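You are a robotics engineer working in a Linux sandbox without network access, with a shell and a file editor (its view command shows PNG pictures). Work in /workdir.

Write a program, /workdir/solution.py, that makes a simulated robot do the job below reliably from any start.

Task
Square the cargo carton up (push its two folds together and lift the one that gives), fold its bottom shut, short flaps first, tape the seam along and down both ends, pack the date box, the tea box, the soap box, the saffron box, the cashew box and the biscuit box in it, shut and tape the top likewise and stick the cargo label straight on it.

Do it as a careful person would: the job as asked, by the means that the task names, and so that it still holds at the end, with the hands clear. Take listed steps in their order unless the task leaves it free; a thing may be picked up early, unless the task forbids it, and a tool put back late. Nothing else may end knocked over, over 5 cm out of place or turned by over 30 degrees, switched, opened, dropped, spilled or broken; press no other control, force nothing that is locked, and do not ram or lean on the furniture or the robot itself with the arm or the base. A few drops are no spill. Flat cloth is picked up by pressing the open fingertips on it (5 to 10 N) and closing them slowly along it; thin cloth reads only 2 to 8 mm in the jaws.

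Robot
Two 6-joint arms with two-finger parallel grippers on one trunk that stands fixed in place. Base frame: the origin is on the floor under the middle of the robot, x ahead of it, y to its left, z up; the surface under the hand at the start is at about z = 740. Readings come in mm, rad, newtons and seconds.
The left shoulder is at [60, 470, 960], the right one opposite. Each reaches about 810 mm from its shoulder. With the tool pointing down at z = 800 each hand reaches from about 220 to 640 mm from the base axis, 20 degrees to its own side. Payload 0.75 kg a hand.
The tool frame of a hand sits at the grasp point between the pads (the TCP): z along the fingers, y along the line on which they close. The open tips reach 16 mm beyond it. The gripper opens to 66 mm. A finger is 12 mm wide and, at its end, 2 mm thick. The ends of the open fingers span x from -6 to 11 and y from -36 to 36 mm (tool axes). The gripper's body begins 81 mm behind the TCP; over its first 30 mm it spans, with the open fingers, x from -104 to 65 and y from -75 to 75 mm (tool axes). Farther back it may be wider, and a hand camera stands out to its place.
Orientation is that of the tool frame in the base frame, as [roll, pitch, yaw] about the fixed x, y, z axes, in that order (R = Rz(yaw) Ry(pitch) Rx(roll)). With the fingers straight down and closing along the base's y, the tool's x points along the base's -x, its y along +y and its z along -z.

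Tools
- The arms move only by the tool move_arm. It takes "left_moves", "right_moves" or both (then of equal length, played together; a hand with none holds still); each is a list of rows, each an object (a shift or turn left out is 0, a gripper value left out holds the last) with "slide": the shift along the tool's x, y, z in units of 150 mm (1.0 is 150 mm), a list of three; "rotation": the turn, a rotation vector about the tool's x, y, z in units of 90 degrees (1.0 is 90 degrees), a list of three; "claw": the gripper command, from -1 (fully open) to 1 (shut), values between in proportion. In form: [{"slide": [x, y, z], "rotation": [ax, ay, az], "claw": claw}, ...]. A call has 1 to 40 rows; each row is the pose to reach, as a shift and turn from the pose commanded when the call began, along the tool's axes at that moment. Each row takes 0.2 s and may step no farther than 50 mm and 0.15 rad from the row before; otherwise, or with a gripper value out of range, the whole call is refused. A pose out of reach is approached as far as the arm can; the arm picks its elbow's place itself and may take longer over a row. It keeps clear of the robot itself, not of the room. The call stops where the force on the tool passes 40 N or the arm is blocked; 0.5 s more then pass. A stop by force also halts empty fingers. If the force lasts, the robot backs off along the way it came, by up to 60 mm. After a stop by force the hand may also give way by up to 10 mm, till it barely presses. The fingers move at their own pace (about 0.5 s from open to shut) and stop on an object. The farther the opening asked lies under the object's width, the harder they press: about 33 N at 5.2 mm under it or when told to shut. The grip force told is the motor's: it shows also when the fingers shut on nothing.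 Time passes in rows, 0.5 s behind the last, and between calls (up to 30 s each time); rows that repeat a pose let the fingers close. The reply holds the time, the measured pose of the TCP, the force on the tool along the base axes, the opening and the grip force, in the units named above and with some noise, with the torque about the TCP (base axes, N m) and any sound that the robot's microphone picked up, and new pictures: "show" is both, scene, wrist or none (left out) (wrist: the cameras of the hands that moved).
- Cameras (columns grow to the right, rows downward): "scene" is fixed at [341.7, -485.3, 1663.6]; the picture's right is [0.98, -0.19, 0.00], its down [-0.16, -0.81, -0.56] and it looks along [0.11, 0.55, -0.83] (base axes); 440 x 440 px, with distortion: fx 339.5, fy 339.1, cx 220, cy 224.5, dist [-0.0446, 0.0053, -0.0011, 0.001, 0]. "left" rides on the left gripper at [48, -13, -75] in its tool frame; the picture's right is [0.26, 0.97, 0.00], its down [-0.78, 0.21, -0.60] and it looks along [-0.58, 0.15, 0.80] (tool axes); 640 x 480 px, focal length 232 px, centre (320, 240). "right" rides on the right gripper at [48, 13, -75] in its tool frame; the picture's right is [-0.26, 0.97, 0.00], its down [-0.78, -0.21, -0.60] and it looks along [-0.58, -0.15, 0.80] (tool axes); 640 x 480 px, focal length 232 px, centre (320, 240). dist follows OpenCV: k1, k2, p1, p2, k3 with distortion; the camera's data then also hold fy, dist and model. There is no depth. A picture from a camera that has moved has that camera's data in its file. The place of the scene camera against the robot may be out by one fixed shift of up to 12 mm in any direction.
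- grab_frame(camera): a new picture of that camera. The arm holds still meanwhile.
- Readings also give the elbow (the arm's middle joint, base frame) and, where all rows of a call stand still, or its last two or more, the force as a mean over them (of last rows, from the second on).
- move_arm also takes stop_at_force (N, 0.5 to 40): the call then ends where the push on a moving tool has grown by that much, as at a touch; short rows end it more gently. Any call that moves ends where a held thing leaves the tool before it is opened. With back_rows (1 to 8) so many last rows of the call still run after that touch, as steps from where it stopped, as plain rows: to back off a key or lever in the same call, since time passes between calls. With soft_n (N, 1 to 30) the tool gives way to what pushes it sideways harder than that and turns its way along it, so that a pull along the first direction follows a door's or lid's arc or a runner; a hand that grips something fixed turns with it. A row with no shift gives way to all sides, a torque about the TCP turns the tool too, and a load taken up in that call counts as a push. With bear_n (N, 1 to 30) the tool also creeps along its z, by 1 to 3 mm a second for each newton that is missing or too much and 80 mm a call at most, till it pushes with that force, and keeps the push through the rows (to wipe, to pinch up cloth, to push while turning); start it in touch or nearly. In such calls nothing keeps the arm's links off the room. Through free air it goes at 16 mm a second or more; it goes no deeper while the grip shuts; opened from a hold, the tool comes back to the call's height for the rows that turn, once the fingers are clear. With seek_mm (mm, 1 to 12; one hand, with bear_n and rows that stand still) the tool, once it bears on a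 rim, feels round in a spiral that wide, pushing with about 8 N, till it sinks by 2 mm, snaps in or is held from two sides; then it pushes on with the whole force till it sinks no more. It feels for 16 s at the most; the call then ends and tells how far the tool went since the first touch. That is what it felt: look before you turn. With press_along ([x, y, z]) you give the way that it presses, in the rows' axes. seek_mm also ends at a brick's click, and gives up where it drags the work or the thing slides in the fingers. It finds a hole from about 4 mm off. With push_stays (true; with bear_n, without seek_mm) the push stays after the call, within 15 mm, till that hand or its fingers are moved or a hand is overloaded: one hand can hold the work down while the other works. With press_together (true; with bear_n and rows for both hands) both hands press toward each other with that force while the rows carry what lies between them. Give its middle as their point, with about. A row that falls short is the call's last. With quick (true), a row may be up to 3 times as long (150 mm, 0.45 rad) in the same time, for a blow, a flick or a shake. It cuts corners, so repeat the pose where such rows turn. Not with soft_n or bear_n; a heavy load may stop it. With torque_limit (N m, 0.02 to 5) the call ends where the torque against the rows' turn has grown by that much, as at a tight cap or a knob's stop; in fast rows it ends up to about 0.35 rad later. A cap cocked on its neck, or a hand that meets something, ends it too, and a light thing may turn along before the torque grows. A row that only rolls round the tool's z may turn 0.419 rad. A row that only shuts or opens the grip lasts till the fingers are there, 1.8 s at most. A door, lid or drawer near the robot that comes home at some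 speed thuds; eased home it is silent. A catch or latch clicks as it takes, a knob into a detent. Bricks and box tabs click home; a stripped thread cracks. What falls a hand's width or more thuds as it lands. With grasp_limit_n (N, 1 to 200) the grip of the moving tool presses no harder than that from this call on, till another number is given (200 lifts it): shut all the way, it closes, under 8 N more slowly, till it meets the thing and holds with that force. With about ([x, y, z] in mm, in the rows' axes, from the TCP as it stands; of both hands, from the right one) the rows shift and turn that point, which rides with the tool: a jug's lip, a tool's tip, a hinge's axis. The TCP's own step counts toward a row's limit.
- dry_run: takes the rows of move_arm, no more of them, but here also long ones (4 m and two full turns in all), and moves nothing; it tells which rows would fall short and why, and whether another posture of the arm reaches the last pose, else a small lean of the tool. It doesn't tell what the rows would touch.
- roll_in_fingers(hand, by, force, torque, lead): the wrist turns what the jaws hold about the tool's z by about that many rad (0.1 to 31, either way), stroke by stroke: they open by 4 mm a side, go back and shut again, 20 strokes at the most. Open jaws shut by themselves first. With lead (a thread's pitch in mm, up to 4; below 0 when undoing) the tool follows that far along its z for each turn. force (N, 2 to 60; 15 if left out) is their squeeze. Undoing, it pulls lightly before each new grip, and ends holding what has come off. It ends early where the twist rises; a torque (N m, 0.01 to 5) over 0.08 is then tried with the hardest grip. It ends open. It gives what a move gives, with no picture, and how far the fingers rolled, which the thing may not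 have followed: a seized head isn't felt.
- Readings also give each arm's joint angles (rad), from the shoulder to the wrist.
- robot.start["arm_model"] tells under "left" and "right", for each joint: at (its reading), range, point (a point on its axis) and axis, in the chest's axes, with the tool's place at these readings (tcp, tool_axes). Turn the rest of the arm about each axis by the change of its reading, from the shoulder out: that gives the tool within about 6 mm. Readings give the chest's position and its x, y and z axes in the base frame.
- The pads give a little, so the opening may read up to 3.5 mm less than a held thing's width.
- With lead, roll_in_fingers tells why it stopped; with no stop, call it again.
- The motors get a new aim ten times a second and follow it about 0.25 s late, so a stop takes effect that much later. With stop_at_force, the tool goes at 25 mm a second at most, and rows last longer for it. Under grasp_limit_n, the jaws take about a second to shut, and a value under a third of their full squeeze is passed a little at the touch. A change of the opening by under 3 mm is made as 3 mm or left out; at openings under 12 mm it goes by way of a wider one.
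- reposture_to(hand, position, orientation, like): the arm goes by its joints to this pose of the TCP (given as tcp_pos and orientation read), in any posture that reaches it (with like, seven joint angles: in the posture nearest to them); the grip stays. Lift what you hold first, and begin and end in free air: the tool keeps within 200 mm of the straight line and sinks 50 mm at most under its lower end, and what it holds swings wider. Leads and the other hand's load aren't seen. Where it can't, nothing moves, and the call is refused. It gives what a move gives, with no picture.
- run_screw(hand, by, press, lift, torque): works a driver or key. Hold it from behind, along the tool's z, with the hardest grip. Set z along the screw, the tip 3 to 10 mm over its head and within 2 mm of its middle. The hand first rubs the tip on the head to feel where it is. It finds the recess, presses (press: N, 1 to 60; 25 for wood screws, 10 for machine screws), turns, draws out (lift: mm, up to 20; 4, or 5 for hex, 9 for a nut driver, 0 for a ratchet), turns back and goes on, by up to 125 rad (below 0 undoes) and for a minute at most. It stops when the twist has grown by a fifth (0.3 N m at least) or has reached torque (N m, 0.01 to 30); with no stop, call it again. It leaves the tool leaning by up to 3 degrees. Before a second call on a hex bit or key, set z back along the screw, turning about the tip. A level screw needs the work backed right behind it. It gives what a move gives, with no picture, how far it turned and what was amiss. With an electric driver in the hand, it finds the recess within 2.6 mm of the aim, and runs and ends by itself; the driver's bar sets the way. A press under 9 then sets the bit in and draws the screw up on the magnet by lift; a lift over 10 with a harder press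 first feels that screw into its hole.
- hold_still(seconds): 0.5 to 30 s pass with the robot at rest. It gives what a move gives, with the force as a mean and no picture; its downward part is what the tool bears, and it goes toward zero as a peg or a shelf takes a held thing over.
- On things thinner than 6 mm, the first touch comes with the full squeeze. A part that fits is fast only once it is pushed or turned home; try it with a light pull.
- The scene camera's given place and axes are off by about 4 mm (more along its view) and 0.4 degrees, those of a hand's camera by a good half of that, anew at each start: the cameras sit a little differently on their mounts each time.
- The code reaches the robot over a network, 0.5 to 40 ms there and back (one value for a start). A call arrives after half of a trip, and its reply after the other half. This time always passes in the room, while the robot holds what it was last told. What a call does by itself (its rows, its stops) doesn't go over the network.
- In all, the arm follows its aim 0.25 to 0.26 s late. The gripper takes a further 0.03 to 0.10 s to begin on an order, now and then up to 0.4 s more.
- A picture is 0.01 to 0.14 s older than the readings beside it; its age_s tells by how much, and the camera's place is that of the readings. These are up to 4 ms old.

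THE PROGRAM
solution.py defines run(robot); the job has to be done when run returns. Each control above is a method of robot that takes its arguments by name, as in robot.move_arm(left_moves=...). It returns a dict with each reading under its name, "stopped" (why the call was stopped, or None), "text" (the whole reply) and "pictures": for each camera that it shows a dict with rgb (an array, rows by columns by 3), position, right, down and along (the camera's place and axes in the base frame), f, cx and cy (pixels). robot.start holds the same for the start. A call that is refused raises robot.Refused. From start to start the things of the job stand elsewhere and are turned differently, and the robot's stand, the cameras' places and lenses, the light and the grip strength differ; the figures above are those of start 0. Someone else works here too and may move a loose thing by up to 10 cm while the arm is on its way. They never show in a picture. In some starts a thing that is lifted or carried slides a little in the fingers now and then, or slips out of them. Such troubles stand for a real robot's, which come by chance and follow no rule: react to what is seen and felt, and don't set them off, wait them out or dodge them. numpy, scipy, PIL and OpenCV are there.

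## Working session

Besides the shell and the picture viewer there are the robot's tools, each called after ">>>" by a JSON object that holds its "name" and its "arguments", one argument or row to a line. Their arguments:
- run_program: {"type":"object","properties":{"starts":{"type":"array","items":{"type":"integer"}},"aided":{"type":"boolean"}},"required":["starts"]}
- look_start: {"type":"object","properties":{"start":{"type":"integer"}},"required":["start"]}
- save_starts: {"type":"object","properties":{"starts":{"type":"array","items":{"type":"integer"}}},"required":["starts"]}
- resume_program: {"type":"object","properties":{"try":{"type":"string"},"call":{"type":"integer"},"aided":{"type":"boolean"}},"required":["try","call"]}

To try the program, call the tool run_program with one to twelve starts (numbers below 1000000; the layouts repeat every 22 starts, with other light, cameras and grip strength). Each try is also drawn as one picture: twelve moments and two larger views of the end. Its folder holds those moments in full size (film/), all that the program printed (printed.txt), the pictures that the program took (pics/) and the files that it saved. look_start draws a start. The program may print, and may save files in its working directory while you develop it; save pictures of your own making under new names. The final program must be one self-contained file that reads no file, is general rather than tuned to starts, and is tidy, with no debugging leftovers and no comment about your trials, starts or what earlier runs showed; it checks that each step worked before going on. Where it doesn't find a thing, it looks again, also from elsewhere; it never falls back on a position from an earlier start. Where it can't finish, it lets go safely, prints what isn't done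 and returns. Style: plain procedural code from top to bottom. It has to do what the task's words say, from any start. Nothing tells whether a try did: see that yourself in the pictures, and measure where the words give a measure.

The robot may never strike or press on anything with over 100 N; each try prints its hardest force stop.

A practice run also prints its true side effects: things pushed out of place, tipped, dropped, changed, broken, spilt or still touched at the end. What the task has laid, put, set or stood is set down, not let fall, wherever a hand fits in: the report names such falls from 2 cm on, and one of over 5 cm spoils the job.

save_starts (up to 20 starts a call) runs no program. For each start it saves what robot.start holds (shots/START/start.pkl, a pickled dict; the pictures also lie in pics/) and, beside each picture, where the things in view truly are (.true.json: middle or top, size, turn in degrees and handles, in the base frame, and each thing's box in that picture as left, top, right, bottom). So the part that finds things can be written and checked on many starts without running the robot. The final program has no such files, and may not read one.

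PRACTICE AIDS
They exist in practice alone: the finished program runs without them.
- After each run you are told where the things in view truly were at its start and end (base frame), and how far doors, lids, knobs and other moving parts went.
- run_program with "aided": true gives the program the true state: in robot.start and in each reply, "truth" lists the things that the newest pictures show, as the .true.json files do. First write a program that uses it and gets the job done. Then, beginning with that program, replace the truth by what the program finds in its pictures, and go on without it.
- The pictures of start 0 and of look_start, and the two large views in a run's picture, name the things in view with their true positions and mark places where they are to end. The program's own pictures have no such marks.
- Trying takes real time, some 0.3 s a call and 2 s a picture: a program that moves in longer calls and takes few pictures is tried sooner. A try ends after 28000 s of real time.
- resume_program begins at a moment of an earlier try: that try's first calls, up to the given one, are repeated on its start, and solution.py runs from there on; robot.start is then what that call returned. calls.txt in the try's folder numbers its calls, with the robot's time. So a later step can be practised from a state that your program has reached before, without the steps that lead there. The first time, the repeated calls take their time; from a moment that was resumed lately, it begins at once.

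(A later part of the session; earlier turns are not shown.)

>>> {"name": "run_program", "arguments": {
  "starts": [103,104,105,106,107,110,111,112],
  "aided": true
}}

```text
start 103: the program ran to its end; ended at 812 s after 406 calls; force stops 0; side effects: none; picture: runs/097_start103/film.png
truly, at the start (base frame, mm): cargo carton middle [370.0, 135.0, 742.0], turned -90.0 degrees; date box middle [543.0, 393.0, 758.0], turned -116.0 degrees; cargo carton inside top [325.0, 135.0, 828.0], turned -90.0 degrees; tea box middle [430.0, 392.0, 760.0], turned 12.0 degrees; soap box middle [392.0, 303.0, 755.0], turned -179.0 degrees; saffron box middle [273.0, 359.0, 751.0], turned 15.0 degrees; cashew box middle [484.0, 522.0, 759.0], turned -122.0 degrees; biscuit box middle [263.0, 542.0, 757.0], turned -77.0 degrees; cargo label middle [270.0, -265.0, 815.0], turned -90.0 degrees; cargo carton back bottom flap middle [276.0, -35.0, 752.0], turned to 0.0 degrees (shut 90.0, open 0.0); cargo carton back wall middle [370.0, -35.0, 752.0], turned to 178.0 degrees (shut 90.0, open 0.0); cargo carton front bottom flap middle [276.0, 135.0, 742.0], turned to 0.0 degrees (shut 90.0, open 0.0); cargo carton left bottom flap middle [280.0, 170.0, 749.0], turned to 0.0 degrees (shut 90.0, open 0.0); cargo carton left wall middle [370.0, 170.0, 749.0], turned to 2.0 degrees (shut 90.0, open 0.0); cargo carton back top flap middle [464.0, -35.0, 752.0], turned to 0.0 degrees (shut 90.0, open 0.0); cargo carton front top flap middle [464.0, 135.0, 742.0], turned to 0.0 degrees (shut 90.0, open 0.0)
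truly, at the end (base frame, mm): cargo carton middle [485.0, 6.0, 792.0], turned -94.0 degrees; date box middle [362.0, 66.0, 765.0], turned -92.0 degrees; cargo carton inside top [398.0, 12.0, 748.0], turned -94.0 degrees; tea box middle [442.0, 58.0, 767.0], turned -93.0 degrees; soap box middle [356.0, -40.0, 762.0], turned -83.0 degrees; saffron box middle [432.0, -42.0, 758.0], turned 87.0 degrees; cashew box middle [345.0, -40.0, 796.0], turned -89.0 degrees; biscuit box middle [438.0, -44.0, 787.0], turned 87.0 degrees; cargo label middle [270.0, -265.0, 815.0], turned -90.0 degrees; cargo carton left top flap middle [406.0, 130.0, 882.0], turned to 0.0 degrees (shut 90.0, open 0.0); cargo carton front top flap middle [485.0, 6.0, 886.0], turned to -0.2 degrees (shut 90.0, open 0.0); cargo carton back top flap middle [312.0, 10.0, 886.0], turned to 0.3 degrees (shut 90.0, open 0.0); cargo carton right top flap middle [391.0, -113.0, 882.0], turned to -0.0 degrees (shut 90.0, open 0.0); cargo carton left wall middle [406.0, 130.0, 792.0], turned to 87.8 degrees (shut 90.0, open 0.0); cargo carton back wall middle [311.0, 10.0, 792.0], turned to 92.2 degrees (shut 90.0, open 0.0); cargo carton left bottom flap middle [405.0, 87.0, 746.0], turned to 89.9 degrees (shut 90.0, open 0.0)
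truly, parts that move: cargo carton back bottom flap turns from 90 (shut) to 0 (open) degrees: 0 at the start, -2.6 to 90.3 on the way, 90.2 at the end; cargo carton back wall turns from 90 (shut) to 0 (open) degrees: 178 at the start, 45 to 178 on the way, 92.2 at the end; cargo carton front bottom flap turns from 90 (shut) to 0 (open) degrees: 0 at the start, -1.4 to 90.3 on the way, 90.2 at the end; cargo carton left bottom flap turns from 90 (shut) to 0 (open) degrees: 0 at the start, 0 to 111.3 on the way, 89.9 at the end; cargo carton left wall turns from 90 (shut) to 0 (open) degrees: 2 at the start, 2 to 135 on the way, 87.8 at the end; cargo carton back top flap turns from 90 (shut) to 0 (open) degrees: 0 at the start, -1.3 to 0.3 on the way, 0.3 at the end; cargo carton front top flap turns from 90 (shut) to 0 (open) degrees: 0 at the start, -0.2 to 4.3 on the way, -0.2 at the end; cargo carton left top flap turns from 90 (shut) to 0 (open) degrees: 0 at the start, 0 to 0 on the way, 0 at the end

start 104: the program ran to its end; ended at 2064 s after 805 calls; force stops 0; side effects: none; picture: runs/097_start104/film.png
truly, at the start (base frame, mm): cargo carton middle [379.0, 94.0, 742.0], turned -62.0 degrees; date box middle [321.0, 297.0, 758.0], turned -12.0 degrees; cargo carton inside top [340.0, 73.0, 828.0], turned -62.0 degrees; tea box middle [330.0, 413.0, 760.0], turned -136.0 degrees; soap box middle [448.0, 299.0, 755.0], turned 9.0 degrees; saffron box middle [430.0, 470.0, 751.0], turned -7.0 degrees; cashew box middle [532.0, 422.0, 759.0], turned -59.0 degrees; biscuit box middle [701.0, 401.0, 757.0], turned -116.0 degrees; cargo label middle [303.0, -315.0, 815.0], turned -76.0 degrees; cargo carton left bottom flap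 middle [283.0, 82.0, 749.0], turned to 0.0 degrees (shut 90.0, open 0.0); cargo carton front bottom flap middle [296.0, 50.0, 742.0], turned to 0.0 degrees (shut 90.0, open 0.0); cargo carton left wall middle [362.0, 125.0, 749.0], turned to 2.0 degrees (shut 90.0, open 0.0); cargo carton back bottom flap middle [377.0, -100.0, 752.0], turned to 0.0 degrees (shut 90.0, open 0.0); cargo carton back wall middle [460.0, -55.0, 752.0], turned to 178.0 degrees (shut 90.0, open 0.0); cargo carton left top flap middle [441.0, 168.0, 749.0], turned to 0.0 degrees (shut 90.0, open 0.0); cargo carton right bottom flap middle [397.0, -129.0, 745.0], turned to -0.0 degrees (shut 90.0, open 0.0)
truly, at the end (base frame, mm): cargo carton middle [473.0, 8.0, 792.0], turned -93.0 degrees; date box middle [352.0, 64.0, 765.0], turned -93.0 degrees; cargo carton inside top [387.0, 13.0, 748.0], turned -93.0 degrees; tea box middle [432.0, 59.0, 767.0], turned -94.0 degrees; soap box middle [338.0, -41.0, 762.0], turned 92.0 degrees; saffron box middle [414.0, -41.0, 758.0], turned -92.0 degrees; cashew box middle [334.0, -42.0, 796.0], turned 89.0 degrees; biscuit box middle [426.0, -42.0, 787.0], turned 88.0 degrees; cargo label middle [303.0, -315.0, 815.0], turned -76.0 degrees; cargo carton left top flap middle [393.0, 131.0, 882.0], turned to -0.0 degrees (shut 90.0, open 0.0); cargo carton front top flap middle [474.0, 8.0, 886.0], turned to -0.8 degrees (shut 90.0, open 0.0); cargo carton back top flap middle [300.0, 11.0, 886.0], turned to 0.7 degrees (shut 90.0, open 0.0); cargo carton right top flap middle [380.0, -112.0, 882.0], turned to 0.0 degrees (shut 90.0, open 0.0); cargo carton left wall middle [393.0, 131.0, 792.0], turned to 87.8 degrees (shut 90.0, open 0.0);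 cargo carton back wall middle [300.0, 11.0, 792.0], turned to 92.2 degrees (shut 90.0, open 0.0); cargo carton left bottom flap middle [392.0, 88.0, 746.0], turned to 89.8 degrees (shut 90.0, open 0.0)
truly, parts that move: cargo carton left bottom flap turns from 90 (shut) to 0 (open) degrees: 0 at the start, 0 to 116.9 on the way, 89.8 at the end; cargo carton front bottom flap turns from 90 (shut) to 0 (open) degrees: 0 at the start, -1.5 to 90.3 on the way, 90.2 at the end; cargo carton left wall turns from 90 (shut) to 0 (open) degrees: 2 at the start, 2 to 109 on the way, 87.8 at the end; cargo carton back bottom flap turns from 90 (shut) to 0 (open) degrees: 0 at the start, -2.5 to 90.3 on the way, 90.2 at the end; cargo carton back wall turns from 90 (shut) to 0 (open) degrees: 178 at the start, 45 to 178 on the way, 92.2 at the end; cargo carton left top flap turns from 90 (shut) to 0 (open) degrees: 0 at the start, 0 to 0 on the way, -0 at the end; cargo carton right bottom flap turns from 90 (shut) to 0 (open) degrees: -0 at the start, -0 to 111.4 on the way, 89.9 at the end; cargo carton front top flap turns from 90 (shut) to 0 (open) degrees: 0 at the start, -0.8 to 4.6 on the way, -0.8 at the end
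Taping is broken off, as the tape gun slipped.

start 105: the program ran to its end; ended at 798 s after 390 calls; force stops 0; side effects: none; picture: runs/097_start105/film.png
truly, at the start (base frame, mm): cargo carton middle [470.0, 135.0, 742.0], turned -90.0 degrees; date box middle [499.0, 539.0, 758.0], turned 82.0 degrees; cargo carton inside top [425.0, 135.0, 828.0], turned -90.0 degrees; tea box middle [314.0, 501.0, 760.0], turned -101.0 degrees; soap box middle [408.0, 320.0, 755.0], turned 5.0 degrees; saffron box middle [636.0, 523.0, 751.0], turned 153.0 degrees; cashew box middle [503.0, 422.0, 759.0], turned 122.0 degrees; biscuit box middle [656.0, 339.0, 757.0], turned -107.0 degrees; cargo label middle [370.0, -265.0, 815.0], turned -90.0 degrees; cargo carton back bottom flap middle [376.0, -35.0, 752.0], turned to 0.0 degrees (shut 90.0, open 0.0); cargo carton front bottom flap middle [376.0, 135.0, 742.0], turned to 0.0 degrees (shut 90.0, open 0.0); cargo carton left bottom flap middle [380.0, 170.0, 749.0], turned to 0.0 degrees (shut 90.0, open 0.0); cargo carton right bottom flap middle [380.0, -70.0, 745.0], turned to -0.0 degrees (shut 90.0, open 0.0); cargo carton back wall middle [470.0, -35.0, 752.0], turned to 178.0 degrees (shut 90.0, open 0.0); cargo carton left wall middle [470.0, 170.0, 749.0], turned to 2.0 degrees (shut 90.0, open 0.0); cargo carton back top flap middle [564.0, -35.0, 752.0], turned to 0.0 degrees (shut 90.0, open 0.0)
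truly, at the end (base frame, mm): cargo carton middle [486.0, 5.0, 792.0], turned -94.0 degrees; date box middle [353.0, 60.0, 775.0], turned -96.0 degrees; cargo carton inside top [399.0, 11.0, 748.0], turned -94.0 degrees; tea box middle [442.0, 60.0, 767.0], turned -95.0 degrees; soap box middle [359.0, -43.0, 762.0], turned 91.0 degrees; saffron box middle [434.0, -47.0, 758.0], turned 89.0 degrees; cashew box middle [346.0, -42.0, 796.0], turned -93.0 degrees; biscuit box middle [445.0, -52.0, 787.0], turned 90.0 degrees; cargo label middle [370.0, -265.0, 815.0], turned -90.0 degrees; cargo carton front top flap middle [487.0, 5.0, 886.0], turned to -1.5 degrees (shut 90.0, open 0.0); cargo carton left top flap middle [407.0, 129.0, 882.0], turned to -0.0 degrees (shut 90.0, open 0.0); cargo carton back top flap middle [312.0, 10.0, 886.0], turned to -0.0 degrees (shut 90.0, open 0.0); cargo carton right top flap middle [391.0, -114.0, 882.0], turned to -0.0 degrees (shut 90.0, open 0.0); cargo carton left wall middle [407.0, 129.0, 792.0], turned to 87.7 degrees (shut 90.0, open 0.0); cargo carton back wall middle [312.0, 10.0, 792.0], turned to 92.3 degrees (shut 90.0, open 0.0); cargo carton left bottom flap middle [406.0, 86.0, 746.0], turned to 89.8 degrees (shut 90.0, open 0.0)
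truly, parts that move: cargo carton back bottom flap turns from 90 (shut) to 0 (open) degrees: 0 at the start, -2.6 to 90.3 on the way, 90.1 at the end; cargo carton front bottom flap turns from 90 (shut) to 0 (open) degrees: 0 at the start, -1.4 to 90.3 on the way, 90.1 at the end; cargo carton left bottom flap turns from 90 (shut) to 0 (open) degrees: 0 at the start, 0 to 118.8 on the way, 89.8 at the end; cargo carton right bottom flap turns from 90 (shut) to 0 (open) degrees: -0 at the start, -0 to 111.1 on the way, 89.9 at the end; cargo carton back wall turns from 90 (shut) to 0 (open) degrees: 178 at the start, 45 to 178 on the way, 92.3 at the end; cargo carton left wall turns from 90 (shut) to 0 (open) degrees: 2 at the start, 2 to 135 on the way, 87.7 at the end; cargo carton back top flap turns from 90 (shut) to 0 (open) degrees: 0 at the start, -0.7 to 0 on the way, -0 at the end; cargo carton left top flap turns from 90 (shut) to 0 (open) degrees: 0 at the start, 0 to 0 on the way, -0 at the end

start 106: the program ran to its end; ended at 860 s after 423 calls; force stops 0; side effects: none; picture: runs/097_start106/film.png
truly, at the start (base frame, mm): cargo carton middle [383.0, 102.0, 742.0], turned -86.0 degrees; date box middle [331.0, 334.0, 758.0], turned 96.0 degrees; cargo carton inside top [339.0, 99.0, 828.0], turned -86.0 degrees; tea box middle [611.0, 442.0, 760.0], turned 66.0 degrees; soap box middle [308.0, 450.0, 755.0], turned -153.0 degrees; saffron box middle [509.0, 341.0, 751.0], turned -74.0 degrees; cashew box middle [619.0, 306.0, 759.0], turned 99.0 degrees; biscuit box middle [453.0, 475.0, 757.0], turned -20.0 degrees; cargo label middle [292.0, -286.0, 815.0], turned -101.0 degrees; cargo carton back bottom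 flap middle [300.0, -74.0, 752.0], turned to 0.0 degrees (shut 90.0, open 0.0); cargo carton front bottom flap middle [289.0, 96.0, 742.0], turned to 0.0 degrees (shut 90.0, open 0.0); cargo carton back wall middle [394.0, -68.0, 752.0], turned to 178.0 degrees (shut 90.0, open 0.0); cargo carton left bottom flap middle [291.0, 131.0, 749.0], turned to 0.0 degrees (shut 90.0, open 0.0); cargo carton left wall middle [381.0, 137.0, 749.0], turned to 2.0 degrees (shut 90.0, open 0.0); cargo carton back top flap middle [488.0, -62.0, 752.0], turned to 0.0 degrees (shut 90.0, open 0.0); cargo carton front top flap middle [477.0, 108.0, 742.0], turned to 0.0 degrees (shut 90.0, open 0.0)
truly, at the end (base frame, mm): cargo carton middle [495.0, 8.0, 792.0], turned -92.0 degrees; date box middle [370.0, 63.0, 765.0], turned -92.0 degrees; cargo carton inside top [408.0, 12.0, 748.0], turned -92.0 degrees; tea box middle [451.0, 59.0, 767.0], turned 88.0 degrees; soap box middle [367.0, -51.0, 762.0], turned 94.0 degrees; saffron box middle [443.0, -41.0, 758.0], turned 89.0 degrees; cashew box middle [359.0, -51.0, 796.0], turned 88.0 degrees; biscuit box middle [449.0, -37.0, 787.0], turned 88.0 degrees; cargo label middle [292.0, -286.0, 815.0], turned -101.0 degrees; cargo carton left top flap middle [413.0, 130.0, 882.0], turned to -0.0 degrees (shut 90.0, open 0.0); cargo carton front top flap middle [495.0, 8.0, 886.0], turned to -0.7 degrees (shut 90.0, open 0.0); cargo carton back top flap middle [321.0, 9.0, 886.0], turned to 0.5 degrees (shut 90.0, open 0.0); cargo carton right top flap middle [403.0, -113.0, 882.0], turned to -0.0 degrees (shut 90.0, open 0.0); cargo carton left wall middle [413.0, 130.0, 792.0], turned to 87.7 degrees (shut 90.0, open 0.0);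 cargo carton back wall middle [321.0, 9.0, 792.0], turned to 92.3 degrees (shut 90.0, open 0.0); cargo carton left bottom flap middle [413.0, 87.0, 746.0], turned to 89.8 degrees (shut 90.0, open 0.0)
truly, parts that move: cargo carton back bottom flap turns from 90 (shut) to 0 (open) degrees: 0 at the start, -2.7 to 90.3 on the way, 90.2 at the end; cargo carton front bottom flap turns from 90 (shut) to 0 (open) degrees: 0 at the start, -1.4 to 90.3 on the way, 90.1 at the end; cargo carton back wall turns from 90 (shut) to 0 (open) degrees: 178 at the start, 45 to 178 on the way, 92.3 at the end; cargo carton left bottom flap turns from 90 (shut) to 0 (open) degrees: 0 at the start, 0 to 114 on the way, 89.8 at the end; cargo carton left wall turns from 90 (shut) to 0 (open) degrees: 2 at the start, 2 to 135 on the way, 87.7 at the end; cargo carton back top flap turns from 90 (shut) to 0 (open) degrees: 0 at the start, -1.5 to 1.3 on the way, 0.5 at the end; cargo carton front top flap turns from 90 (shut) to 0 (open) degrees: 0 at the start, -0.7 to 5.2 on the way, -0.7 at the end; cargo carton left top flap turns from 90 (shut) to 0 (open) degrees: 0 at the start, 0 to 0 on the way, -0 at the end

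start 107: the program ran to its end; ended at 846 s after 436 calls; force stops 0; side effects: none; picture: runs/097_start107/film.png
truly, at the start (base frame, mm): cargo carton middle [431.0, 49.0, 742.0], turned -86.0 degrees; date box middle [582.0, 430.0, 758.0], turned 165.0 degrees; cargo carton inside top [387.0, 46.0, 828.0], turned -86.0 degrees; tea box middle [388.0, 330.0, 760.0], turned 153.0 degrees; soap box middle [521.0, 283.0, 755.0], turned -1.0 degrees; saffron box middle [428.0, 425.0, 751.0], turned 74.0 degrees; cashew box middle [697.0, 258.0, 759.0], turned 9.0 degrees; biscuit box middle [639.0, 337.0, 757.0], turned 14.0 degrees; cargo label middle [377.0, -334.0, 815.0], turned -95.0 degrees; cargo carton front bottom flap middle [338.0, 42.0, 742.0], turned to 0.0 degrees (shut 90.0, open 0.0); cargo carton back bottom flap middle [350.0, -127.0, 752.0], turned to 0.0 degrees (shut 90.0, open 0.0); cargo carton left bottom flap middle [339.0, 78.0, 749.0], turned to 0.0 degrees (shut 90.0, open 0.0); cargo carton right bottom flap middle [356.0, -162.0, 745.0], turned to -0.0 degrees (shut 90.0, open 0.0); cargo carton back wall middle [444.0, -120.0, 752.0], turned to 178.0 degrees (shut 90.0, open 0.0); cargo carton left wall middle [429.0, 84.0, 749.0], turned to 2.0 degrees (shut 90.0, open 0.0); cargo carton right wall middle [446.0, -156.0, 745.0], turned to 2.0 degrees (shut 90.0, open 0.0)
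truly, at the end (base frame, mm): cargo carton middle [486.0, 3.0, 792.0], turned -93.0 degrees; date box middle [358.0, 59.0, 765.0], turned 89.0 degrees; cargo carton inside top [400.0, 7.0, 748.0], turned -93.0 degrees; tea box middle [440.0, 52.0, 767.0], turned 89.0 degrees; soap box middle [355.0, -48.0, 762.0], turned -84.0 degrees; saffron box middle [434.0, -48.0, 758.0], turned 87.0 degrees; cashew box middle [345.0, -48.0, 796.0], turned -90.0 degrees; biscuit box middle [440.0, -51.0, 787.0], turned -92.0 degrees; cargo label middle [377.0, -334.0, 815.0], turned -95.0 degrees; cargo carton back top flap middle [311.0, 6.0, 886.0], turned to -1.5 degrees (shut 90.0, open 0.0); cargo carton front top flap middle [486.0, 3.0, 886.0], turned to 0.4 degrees (shut 90.0, open 0.0); cargo carton left top flap middle [406.0, 126.0, 882.0], turned to -0.0 degrees (shut 90.0, open 0.0); cargo carton right top flap middle [393.0, -118.0, 882.0], turned to 0.0 degrees (shut 90.0, open 0.0); cargo carton back wall middle [312.0, 6.0, 792.0], turned to 92.3 degrees (shut 90.0, open 0.0); cargo carton left wall middle [406.0, 126.0, 792.0], turned to 87.7 degrees (shut 90.0, open 0.0); cargo carton left bottom flap middle [405.0, 83.0, 746.0], turned to 89.8 degrees (shut 90.0, open 0.0)
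truly, parts that move: cargo carton front bottom flap turns from 90 (shut) to 0 (open) degrees: 0 at the start, -1.5 to 90.3 on the way, 90.1 at the end; cargo carton back bottom flap turns from 90 (shut) to 0 (open) degrees: 0 at the start, -2.5 to 90.3 on the way, 90.1 at the end; cargo carton left bottom flap turns from 90 (shut) to 0 (open) degrees: 0 at the start, 0 to 113.6 on the way, 89.8 at the end; cargo carton right bottom flap turns from 90 (shut) to 0 (open) degrees: -0 at the start, -0 to 111.5 on the way, 89.9 at the end; cargo carton back wall turns from 90 (shut) to 0 (open) degrees: 178 at the start, 45 to 178 on the way, 92.3 at the end; cargo carton left wall turns from 90 (shut) to 0 (open) degrees: 2 at the start, 2 to 107.2 on the way, 87.7 at the end; cargo carton right wall turns from 90 (shut) to 0 (open) degrees: 2 at the start, 2 to 135 on the way, 87.7 at the end; cargo carton left top flap turns from 90 (shut) to 0 (open) degrees: 0 at the start, 0 to 0 on the way, -0 at the end

start 110: the program ran to its end; ended at 1072 s after 500 calls; force stops 0; side effects: none; picture: runs/097_start110/film.png
truly, at the start (base frame, mm): cargo carton middle [427.0, 107.0, 742.0], turned -73.0 degrees; date box middle [347.0, 339.0, 758.0], turned -76.0 degrees; cargo carton inside top [385.0, 94.0, 828.0], turned -73.0 degrees; tea box middle [352.0, 494.0, 760.0], turned -90.0 degrees; soap box middle [657.0, 161.0, 755.0], turned 98.0 degrees; saffron box middle [480.0, 331.0, 751.0], turned -47.0 degrees; cashew box middle [605.0, 279.0, 759.0], turned 175.0 degrees; biscuit box middle [533.0, 547.0, 757.0], turned 87.0 degrees; cargo label middle [360.0, -310.0, 815.0], turned -65.0 degrees; cargo carton front bottom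 flap middle [338.0, 80.0, 742.0], turned to 0.0 degrees (shut 90.0, open 0.0); cargo carton back bottom flap middle [387.0, -83.0, 752.0], turned to 0.0 degrees (shut 90.0, open 0.0); cargo carton left bottom flap middle [331.0, 115.0, 749.0], turned to 0.0 degrees (shut 90.0, open 0.0); cargo carton back wall middle [477.0, -55.0, 752.0], turned to 178.0 degrees (shut 90.0, open 0.0); cargo carton left wall middle [417.0, 141.0, 749.0], turned to 2.0 degrees (shut 90.0, open 0.0); cargo carton left top flap middle [503.0, 167.0, 749.0], turned to 0.0 degrees (shut 90.0, open 0.0); cargo carton front top flap middle [517.0, 135.0, 742.0], turned to 0.0 degrees (shut 90.0, open 0.0)
truly, at the end (base frame, mm): cargo carton middle [483.0, 10.0, 792.0], turned -93.0 degrees; date box middle [362.0, 70.0, 765.0], turned 87.0 degrees; cargo carton inside top [396.0, 14.0, 748.0], turned -93.0 degrees; tea box middle [441.0, 69.0, 767.0], turned -94.0 degrees; soap box middle [688.0, 153.0, 755.0], turned 99.0 degrees; saffron box middle [480.0, 331.0, 751.0], turned -47.0 degrees; cashew box middle [605.0, 279.0, 759.0], turned 175.0 degrees; biscuit box middle [533.0, 547.0, 757.0], turned 87.0 degrees; cargo label middle [360.0, -310.0, 815.0], turned -65.0 degrees; label feeder middle [383.0, -299.0, 777.0], turned -65.0 degrees; cargo carton left top flap middle [401.0, 133.0, 882.0], turned to -0.0 degrees (shut 90.0, open 0.0); cargo carton right top flap middle [390.0, -111.0, 882.0], turned to 0.0 degrees (shut 90.0, open 0.0); red tape gun middle [559.0, -386.0, 769.0], turned 92.0 degrees; cargo carton left wall middle [401.0, 133.0, 792.0], turned to 87.7 degrees (shut 90.0, open 0.0); cargo carton right wall middle [390.0, -111.0, 792.0], turned to 87.7 degrees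 (shut 90.0, open 0.0); cargo carton back top flap middle [309.0, 12.0, 886.0], turned to 0.6 degrees (shut 90.0, open 0.0)
truly, parts that move: cargo carton front bottom flap turns from 90 (shut) to 0 (open) degrees: 0 at the start, -1.5 to 90.3 on the way, 90.2 at the end; cargo carton back bottom flap turns from 90 (shut) to 0 (open) degrees: 0 at the start, -2.4 to 90.3 on the way, 90.2 at the end; cargo carton left bottom flap turns from 90 (shut) to 0 (open) degrees: 0 at the start, 0 to 114.4 on the way, 89.9 at the end; cargo carton back wall turns from 90 (shut) to 0 (open) degrees: 178 at the start, 45 to 178 on the way, 92.3 at the end; cargo carton left wall turns from 90 (shut) to 0 (open) degrees: 2 at the start, 2 to 107.4 on the way, 87.7 at the end; cargo carton left top flap turns from 90 (shut) to 0 (open) degrees: 0 at the start, 0 to 0 on the way, -0 at the end; cargo carton front top flap turns from 90 (shut) to 0 (open) degrees: 0 at the start, 0 to 8.6 on the way, 1.2 at the end; cargo carton back top flap turns from 90 (shut) to 0 (open) degrees: 0 at the start, -4.1 to 0.6 on the way, 0.6 at the end
Taping is broken off, as the tape gun slipped.
Stopped, as the soap box cannot be picked up. Not done: pack, slide, shut2, tape2, label, home.

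start 111: the program ran to its end; ended at 968 s after 468 calls; force stops 0; side effects: none; picture: runs/097_start111/film.png
truly, at the start (base frame, mm): date box middle [340.0, 359.0, 758.0], turned -89.0 degrees; cargo carton inside top [386.0, 127.0, 828.0], turned -99.0 degrees; tea box middle [338.0, 503.0, 760.0], turned 104.0 degrees; soap box middle [477.0, 490.0, 755.0], turned -65.0 degrees; saffron box middle [623.0, 468.0, 751.0], turned 160.0 degrees; cashew box middle [508.0, 305.0, 759.0], turned 14.0 degrees; biscuit box middle [724.0, 366.0, 757.0], turned -143.0 degrees; cargo label middle [371.0, -295.0, 815.0], turned -60.0 degrees; cargo carton back bottom flap middle [311.0, -34.0, 752.0], turned to 0.0 degrees (shut 90.0, open 0.0); cargo carton back wall middle [404.0, -48.0, 752.0], turned to 178.0 degrees (shut 90.0, open 0.0); cargo carton right wall middle [399.0, -83.0, 745.0], turned to 2.0 degrees (shut 90.0, open 0.0); cargo carton front bottom flap middle [337.0, 134.0, 742.0], turned to 0.0 degrees (shut 90.0, open 0.0); cargo carton left bottom flap middle [346.0, 168.0, 749.0], turned to 0.0 degrees (shut 90.0, open 0.0); cargo carton back top flap middle [497.0, -62.0, 752.0], turned to 0.0 degrees (shut 90.0, open 0.0); cargo carton left wall middle [435.0, 155.0, 749.0], turned to 2.0 degrees (shut 90.0, open 0.0); cargo carton front top flap middle [522.0, 106.0, 742.0], turned to 0.0 degrees (shut 90.0, open 0.0)
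truly, at the end (base frame, mm): cargo carton middle [492.0, 8.0, 792.0], turned -93.0 degrees; date box middle [373.0, 63.0, 765.0], turned 88.0 degrees; cargo carton inside top [405.0, 12.0, 748.0], turned -93.0 degrees; tea box middle [454.0, 51.0, 767.0], turned 87.0 degrees; soap box middle [363.0, -56.0, 762.0], turned 93.0 degrees; saffron box middle [440.0, -41.0, 758.0], turned -93.0 degrees; cashew box middle [356.0, -47.0, 796.0], turned 93.0 degrees; biscuit box middle [451.0, -49.0, 787.0], turned 90.0 degrees; cargo label middle [371.0, -295.0, 815.0], turned -60.0 degrees; cargo carton back top flap middle [318.0, 9.0, 886.0], turned to 0.5 degrees (shut 90.0, open 0.0); cargo carton front top flap middle [493.0, 8.0, 886.0], turned to -1.5 degrees (shut 90.0, open 0.0); cargo carton left top flap middle [410.0, 131.0, 882.0], turned to 0.0 degrees (shut 90.0, open 0.0); cargo carton right top flap middle [400.0, -113.0, 882.0], turned to -0.0 degrees (shut 90.0, open 0.0); cargo carton back wall middle [318.0, 9.0, 792.0], turned to 92.3 degrees (shut 90.0, open 0.0); cargo carton left wall middle [410.0, 131.0, 792.0], turned to 87.7 degrees (shut 90.0, open 0.0); cargo carton left bottom flap middle [410.0, 87.0, 746.0], turned to 89.8 degrees (shut 90.0, open 0.0)
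truly, parts that move: cargo carton back bottom flap turns from 90 (shut) to 0 (open) degrees: 0 at the start, -2.7 to 90.3 on the way, 90.1 at the end; cargo carton back wall turns from 90 (shut) to 0 (open) degrees: 178 at the start, 45 to 178 on the way, 92.3 at the end; cargo carton right wall turns from 90 (shut) to 0 (open) degrees: 2 at the start, 2 to 135 on the way, 87.7 at the end; cargo carton front bottom flap turns from 90 (shut) to 0 (open) degrees: 0 at the start, -1.4 to 90.3 on the way, 90.1 at the end; cargo carton left bottom flap turns from 90 (shut) to 0 (open) degrees: 0 at the start, 0 to 115.3 on the way, 89.8 at the end; cargo carton back top flap turns from 90 (shut) to 0 (open) degrees: 0 at the start, -0.6 to 0.5 on the way, 0.5 at the end; cargo carton left wall turns from 90 (shut) to 0 (open) degrees: 2 at the start, 2 to 110.3 on the way, 87.7 at the end; cargo carton front top flap turns from 90 (shut) to 0 (open) degrees: 0 at the start, -1.5 to 4.5 on the way, -1.5 at the end

start 112: the program ran to its end; ended at 750 s after 387 calls; force stops 0; side effects: none; picture: runs/097_start112/film.png
truly, at the start (base frame, mm): cargo carton middle [429.0, 113.0, 742.0], turned -90.0 degrees; date box middle [290.0, 384.0, 758.0], turned 61.0 degrees; cargo carton inside top [384.0, 113.0, 828.0], turned -90.0 degrees; tea box middle [294.0, 512.0, 760.0], turned -140.0 degrees; soap box middle [408.0, 487.0, 755.0], turned -170.0 degrees; saffron box middle [554.0, 280.0, 751.0], turned -179.0 degrees; cashew box middle [461.0, 309.0, 759.0], turned 63.0 degrees; biscuit box middle [582.0, 382.0, 757.0], turned -111.0 degrees; cargo label middle [302.0, -287.0, 815.0], turned -119.0 degrees; cargo carton back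 bottom flap middle [334.0, -56.0, 752.0], turned to 0.0 degrees (shut 90.0, open 0.0); cargo carton back wall middle [428.0, -57.0, 752.0], turned to 178.0 degrees (shut 90.0, open 0.0); cargo carton front bottom flap middle [335.0, 114.0, 742.0], turned to 0.0 degrees (shut 90.0, open 0.0); cargo carton left bottom flap middle [339.0, 149.0, 749.0], turned to 0.0 degrees (shut 90.0, open 0.0); cargo carton left wall middle [429.0, 148.0, 749.0], turned to 2.0 degrees (shut 90.0, open 0.0); cargo carton back top flap middle [522.0, -57.0, 752.0], turned to 0.0 degrees (shut 90.0, open 0.0); cargo carton front top flap middle [523.0, 112.0, 742.0], turned to 0.0 degrees (shut 90.0, open 0.0)
truly, at the end (base frame, mm): cargo carton middle [484.0, 10.0, 792.0], turned -93.0 degrees; date box middle [359.0, 66.0, 765.0], turned 88.0 degrees; cargo carton inside top [398.0, 15.0, 748.0], turned -93.0 degrees; tea box middle [438.0, 57.0, 767.0], turned 88.0 degrees; soap box middle [350.0, -45.0, 762.0], turned 92.0 degrees; saffron box middle [432.0, -41.0, 758.0], turned -95.0 degrees; cashew box middle [343.0, -35.0, 796.0], turned 92.0 degrees; biscuit box middle [438.0, -42.0, 787.0], turned -98.0 degrees; cargo label middle [302.0, -287.0, 815.0], turned -119.0 degrees; cargo carton left top flap middle [404.0, 133.0, 882.0], turned to -0.0 degrees (shut 90.0, open 0.0); cargo carton back top flap middle [310.0, 12.0, 886.0], turned to -1.5 degrees (shut 90.0, open 0.0); cargo carton front top flap middle [484.0, 10.0, 886.0], turned to 0.6 degrees (shut 90.0, open 0.0); cargo carton right top flap middle [392.0, -110.0, 882.0], turned to 0.0 degrees (shut 90.0, open 0.0); cargo carton left wall middle [404.0, 133.0, 792.0], turned to 87.7 degrees (shut 90.0,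 open 0.0); cargo carton back wall middle [311.0, 12.0, 792.0], turned to 92.3 degrees (shut 90.0, open 0.0); cargo carton left bottom flap middle [403.0, 90.0, 746.0], turned to 89.8 degrees (shut 90.0, open 0.0)
truly, parts that move: cargo carton back bottom flap turns from 90 (shut) to 0 (open) degrees: 0 at the start, -2.6 to 90.3 on the way, 90.2 at the end; cargo carton back wall turns from 90 (shut) to 0 (open) degrees: 178 at the start, 45 to 178 on the way, 92.3 at the end; cargo carton front bottom flap turns from 90 (shut) to 0 (open) degrees: 0 at the start, -1.5 to 90.3 on the way, 90.1 at the end; cargo carton left bottom flap turns from 90 (shut) to 0 (open) degrees: 0 at the start, 0 to 110.3 on the way, 89.8 at the end; cargo carton left wall turns from 90 (shut) to 0 (open) degrees: 2 at the start, 2 to 105.5 on the way, 87.7 at the end; cargo carton back top flap turns from 90 (shut) to 0 (open) degrees: 0 at the start, -1.5 to 0.5 on the way, -1.5 at the end; cargo carton front top flap turns from 90 (shut) to 0 (open) degrees: 0 at the start, 0 to 5.7 on the way, 0.6 at the end; cargo carton left top flap turns from 90 (shut) to 0 (open) degrees: 0 at the start, 0 to 0 on the way, -0 at the end
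```

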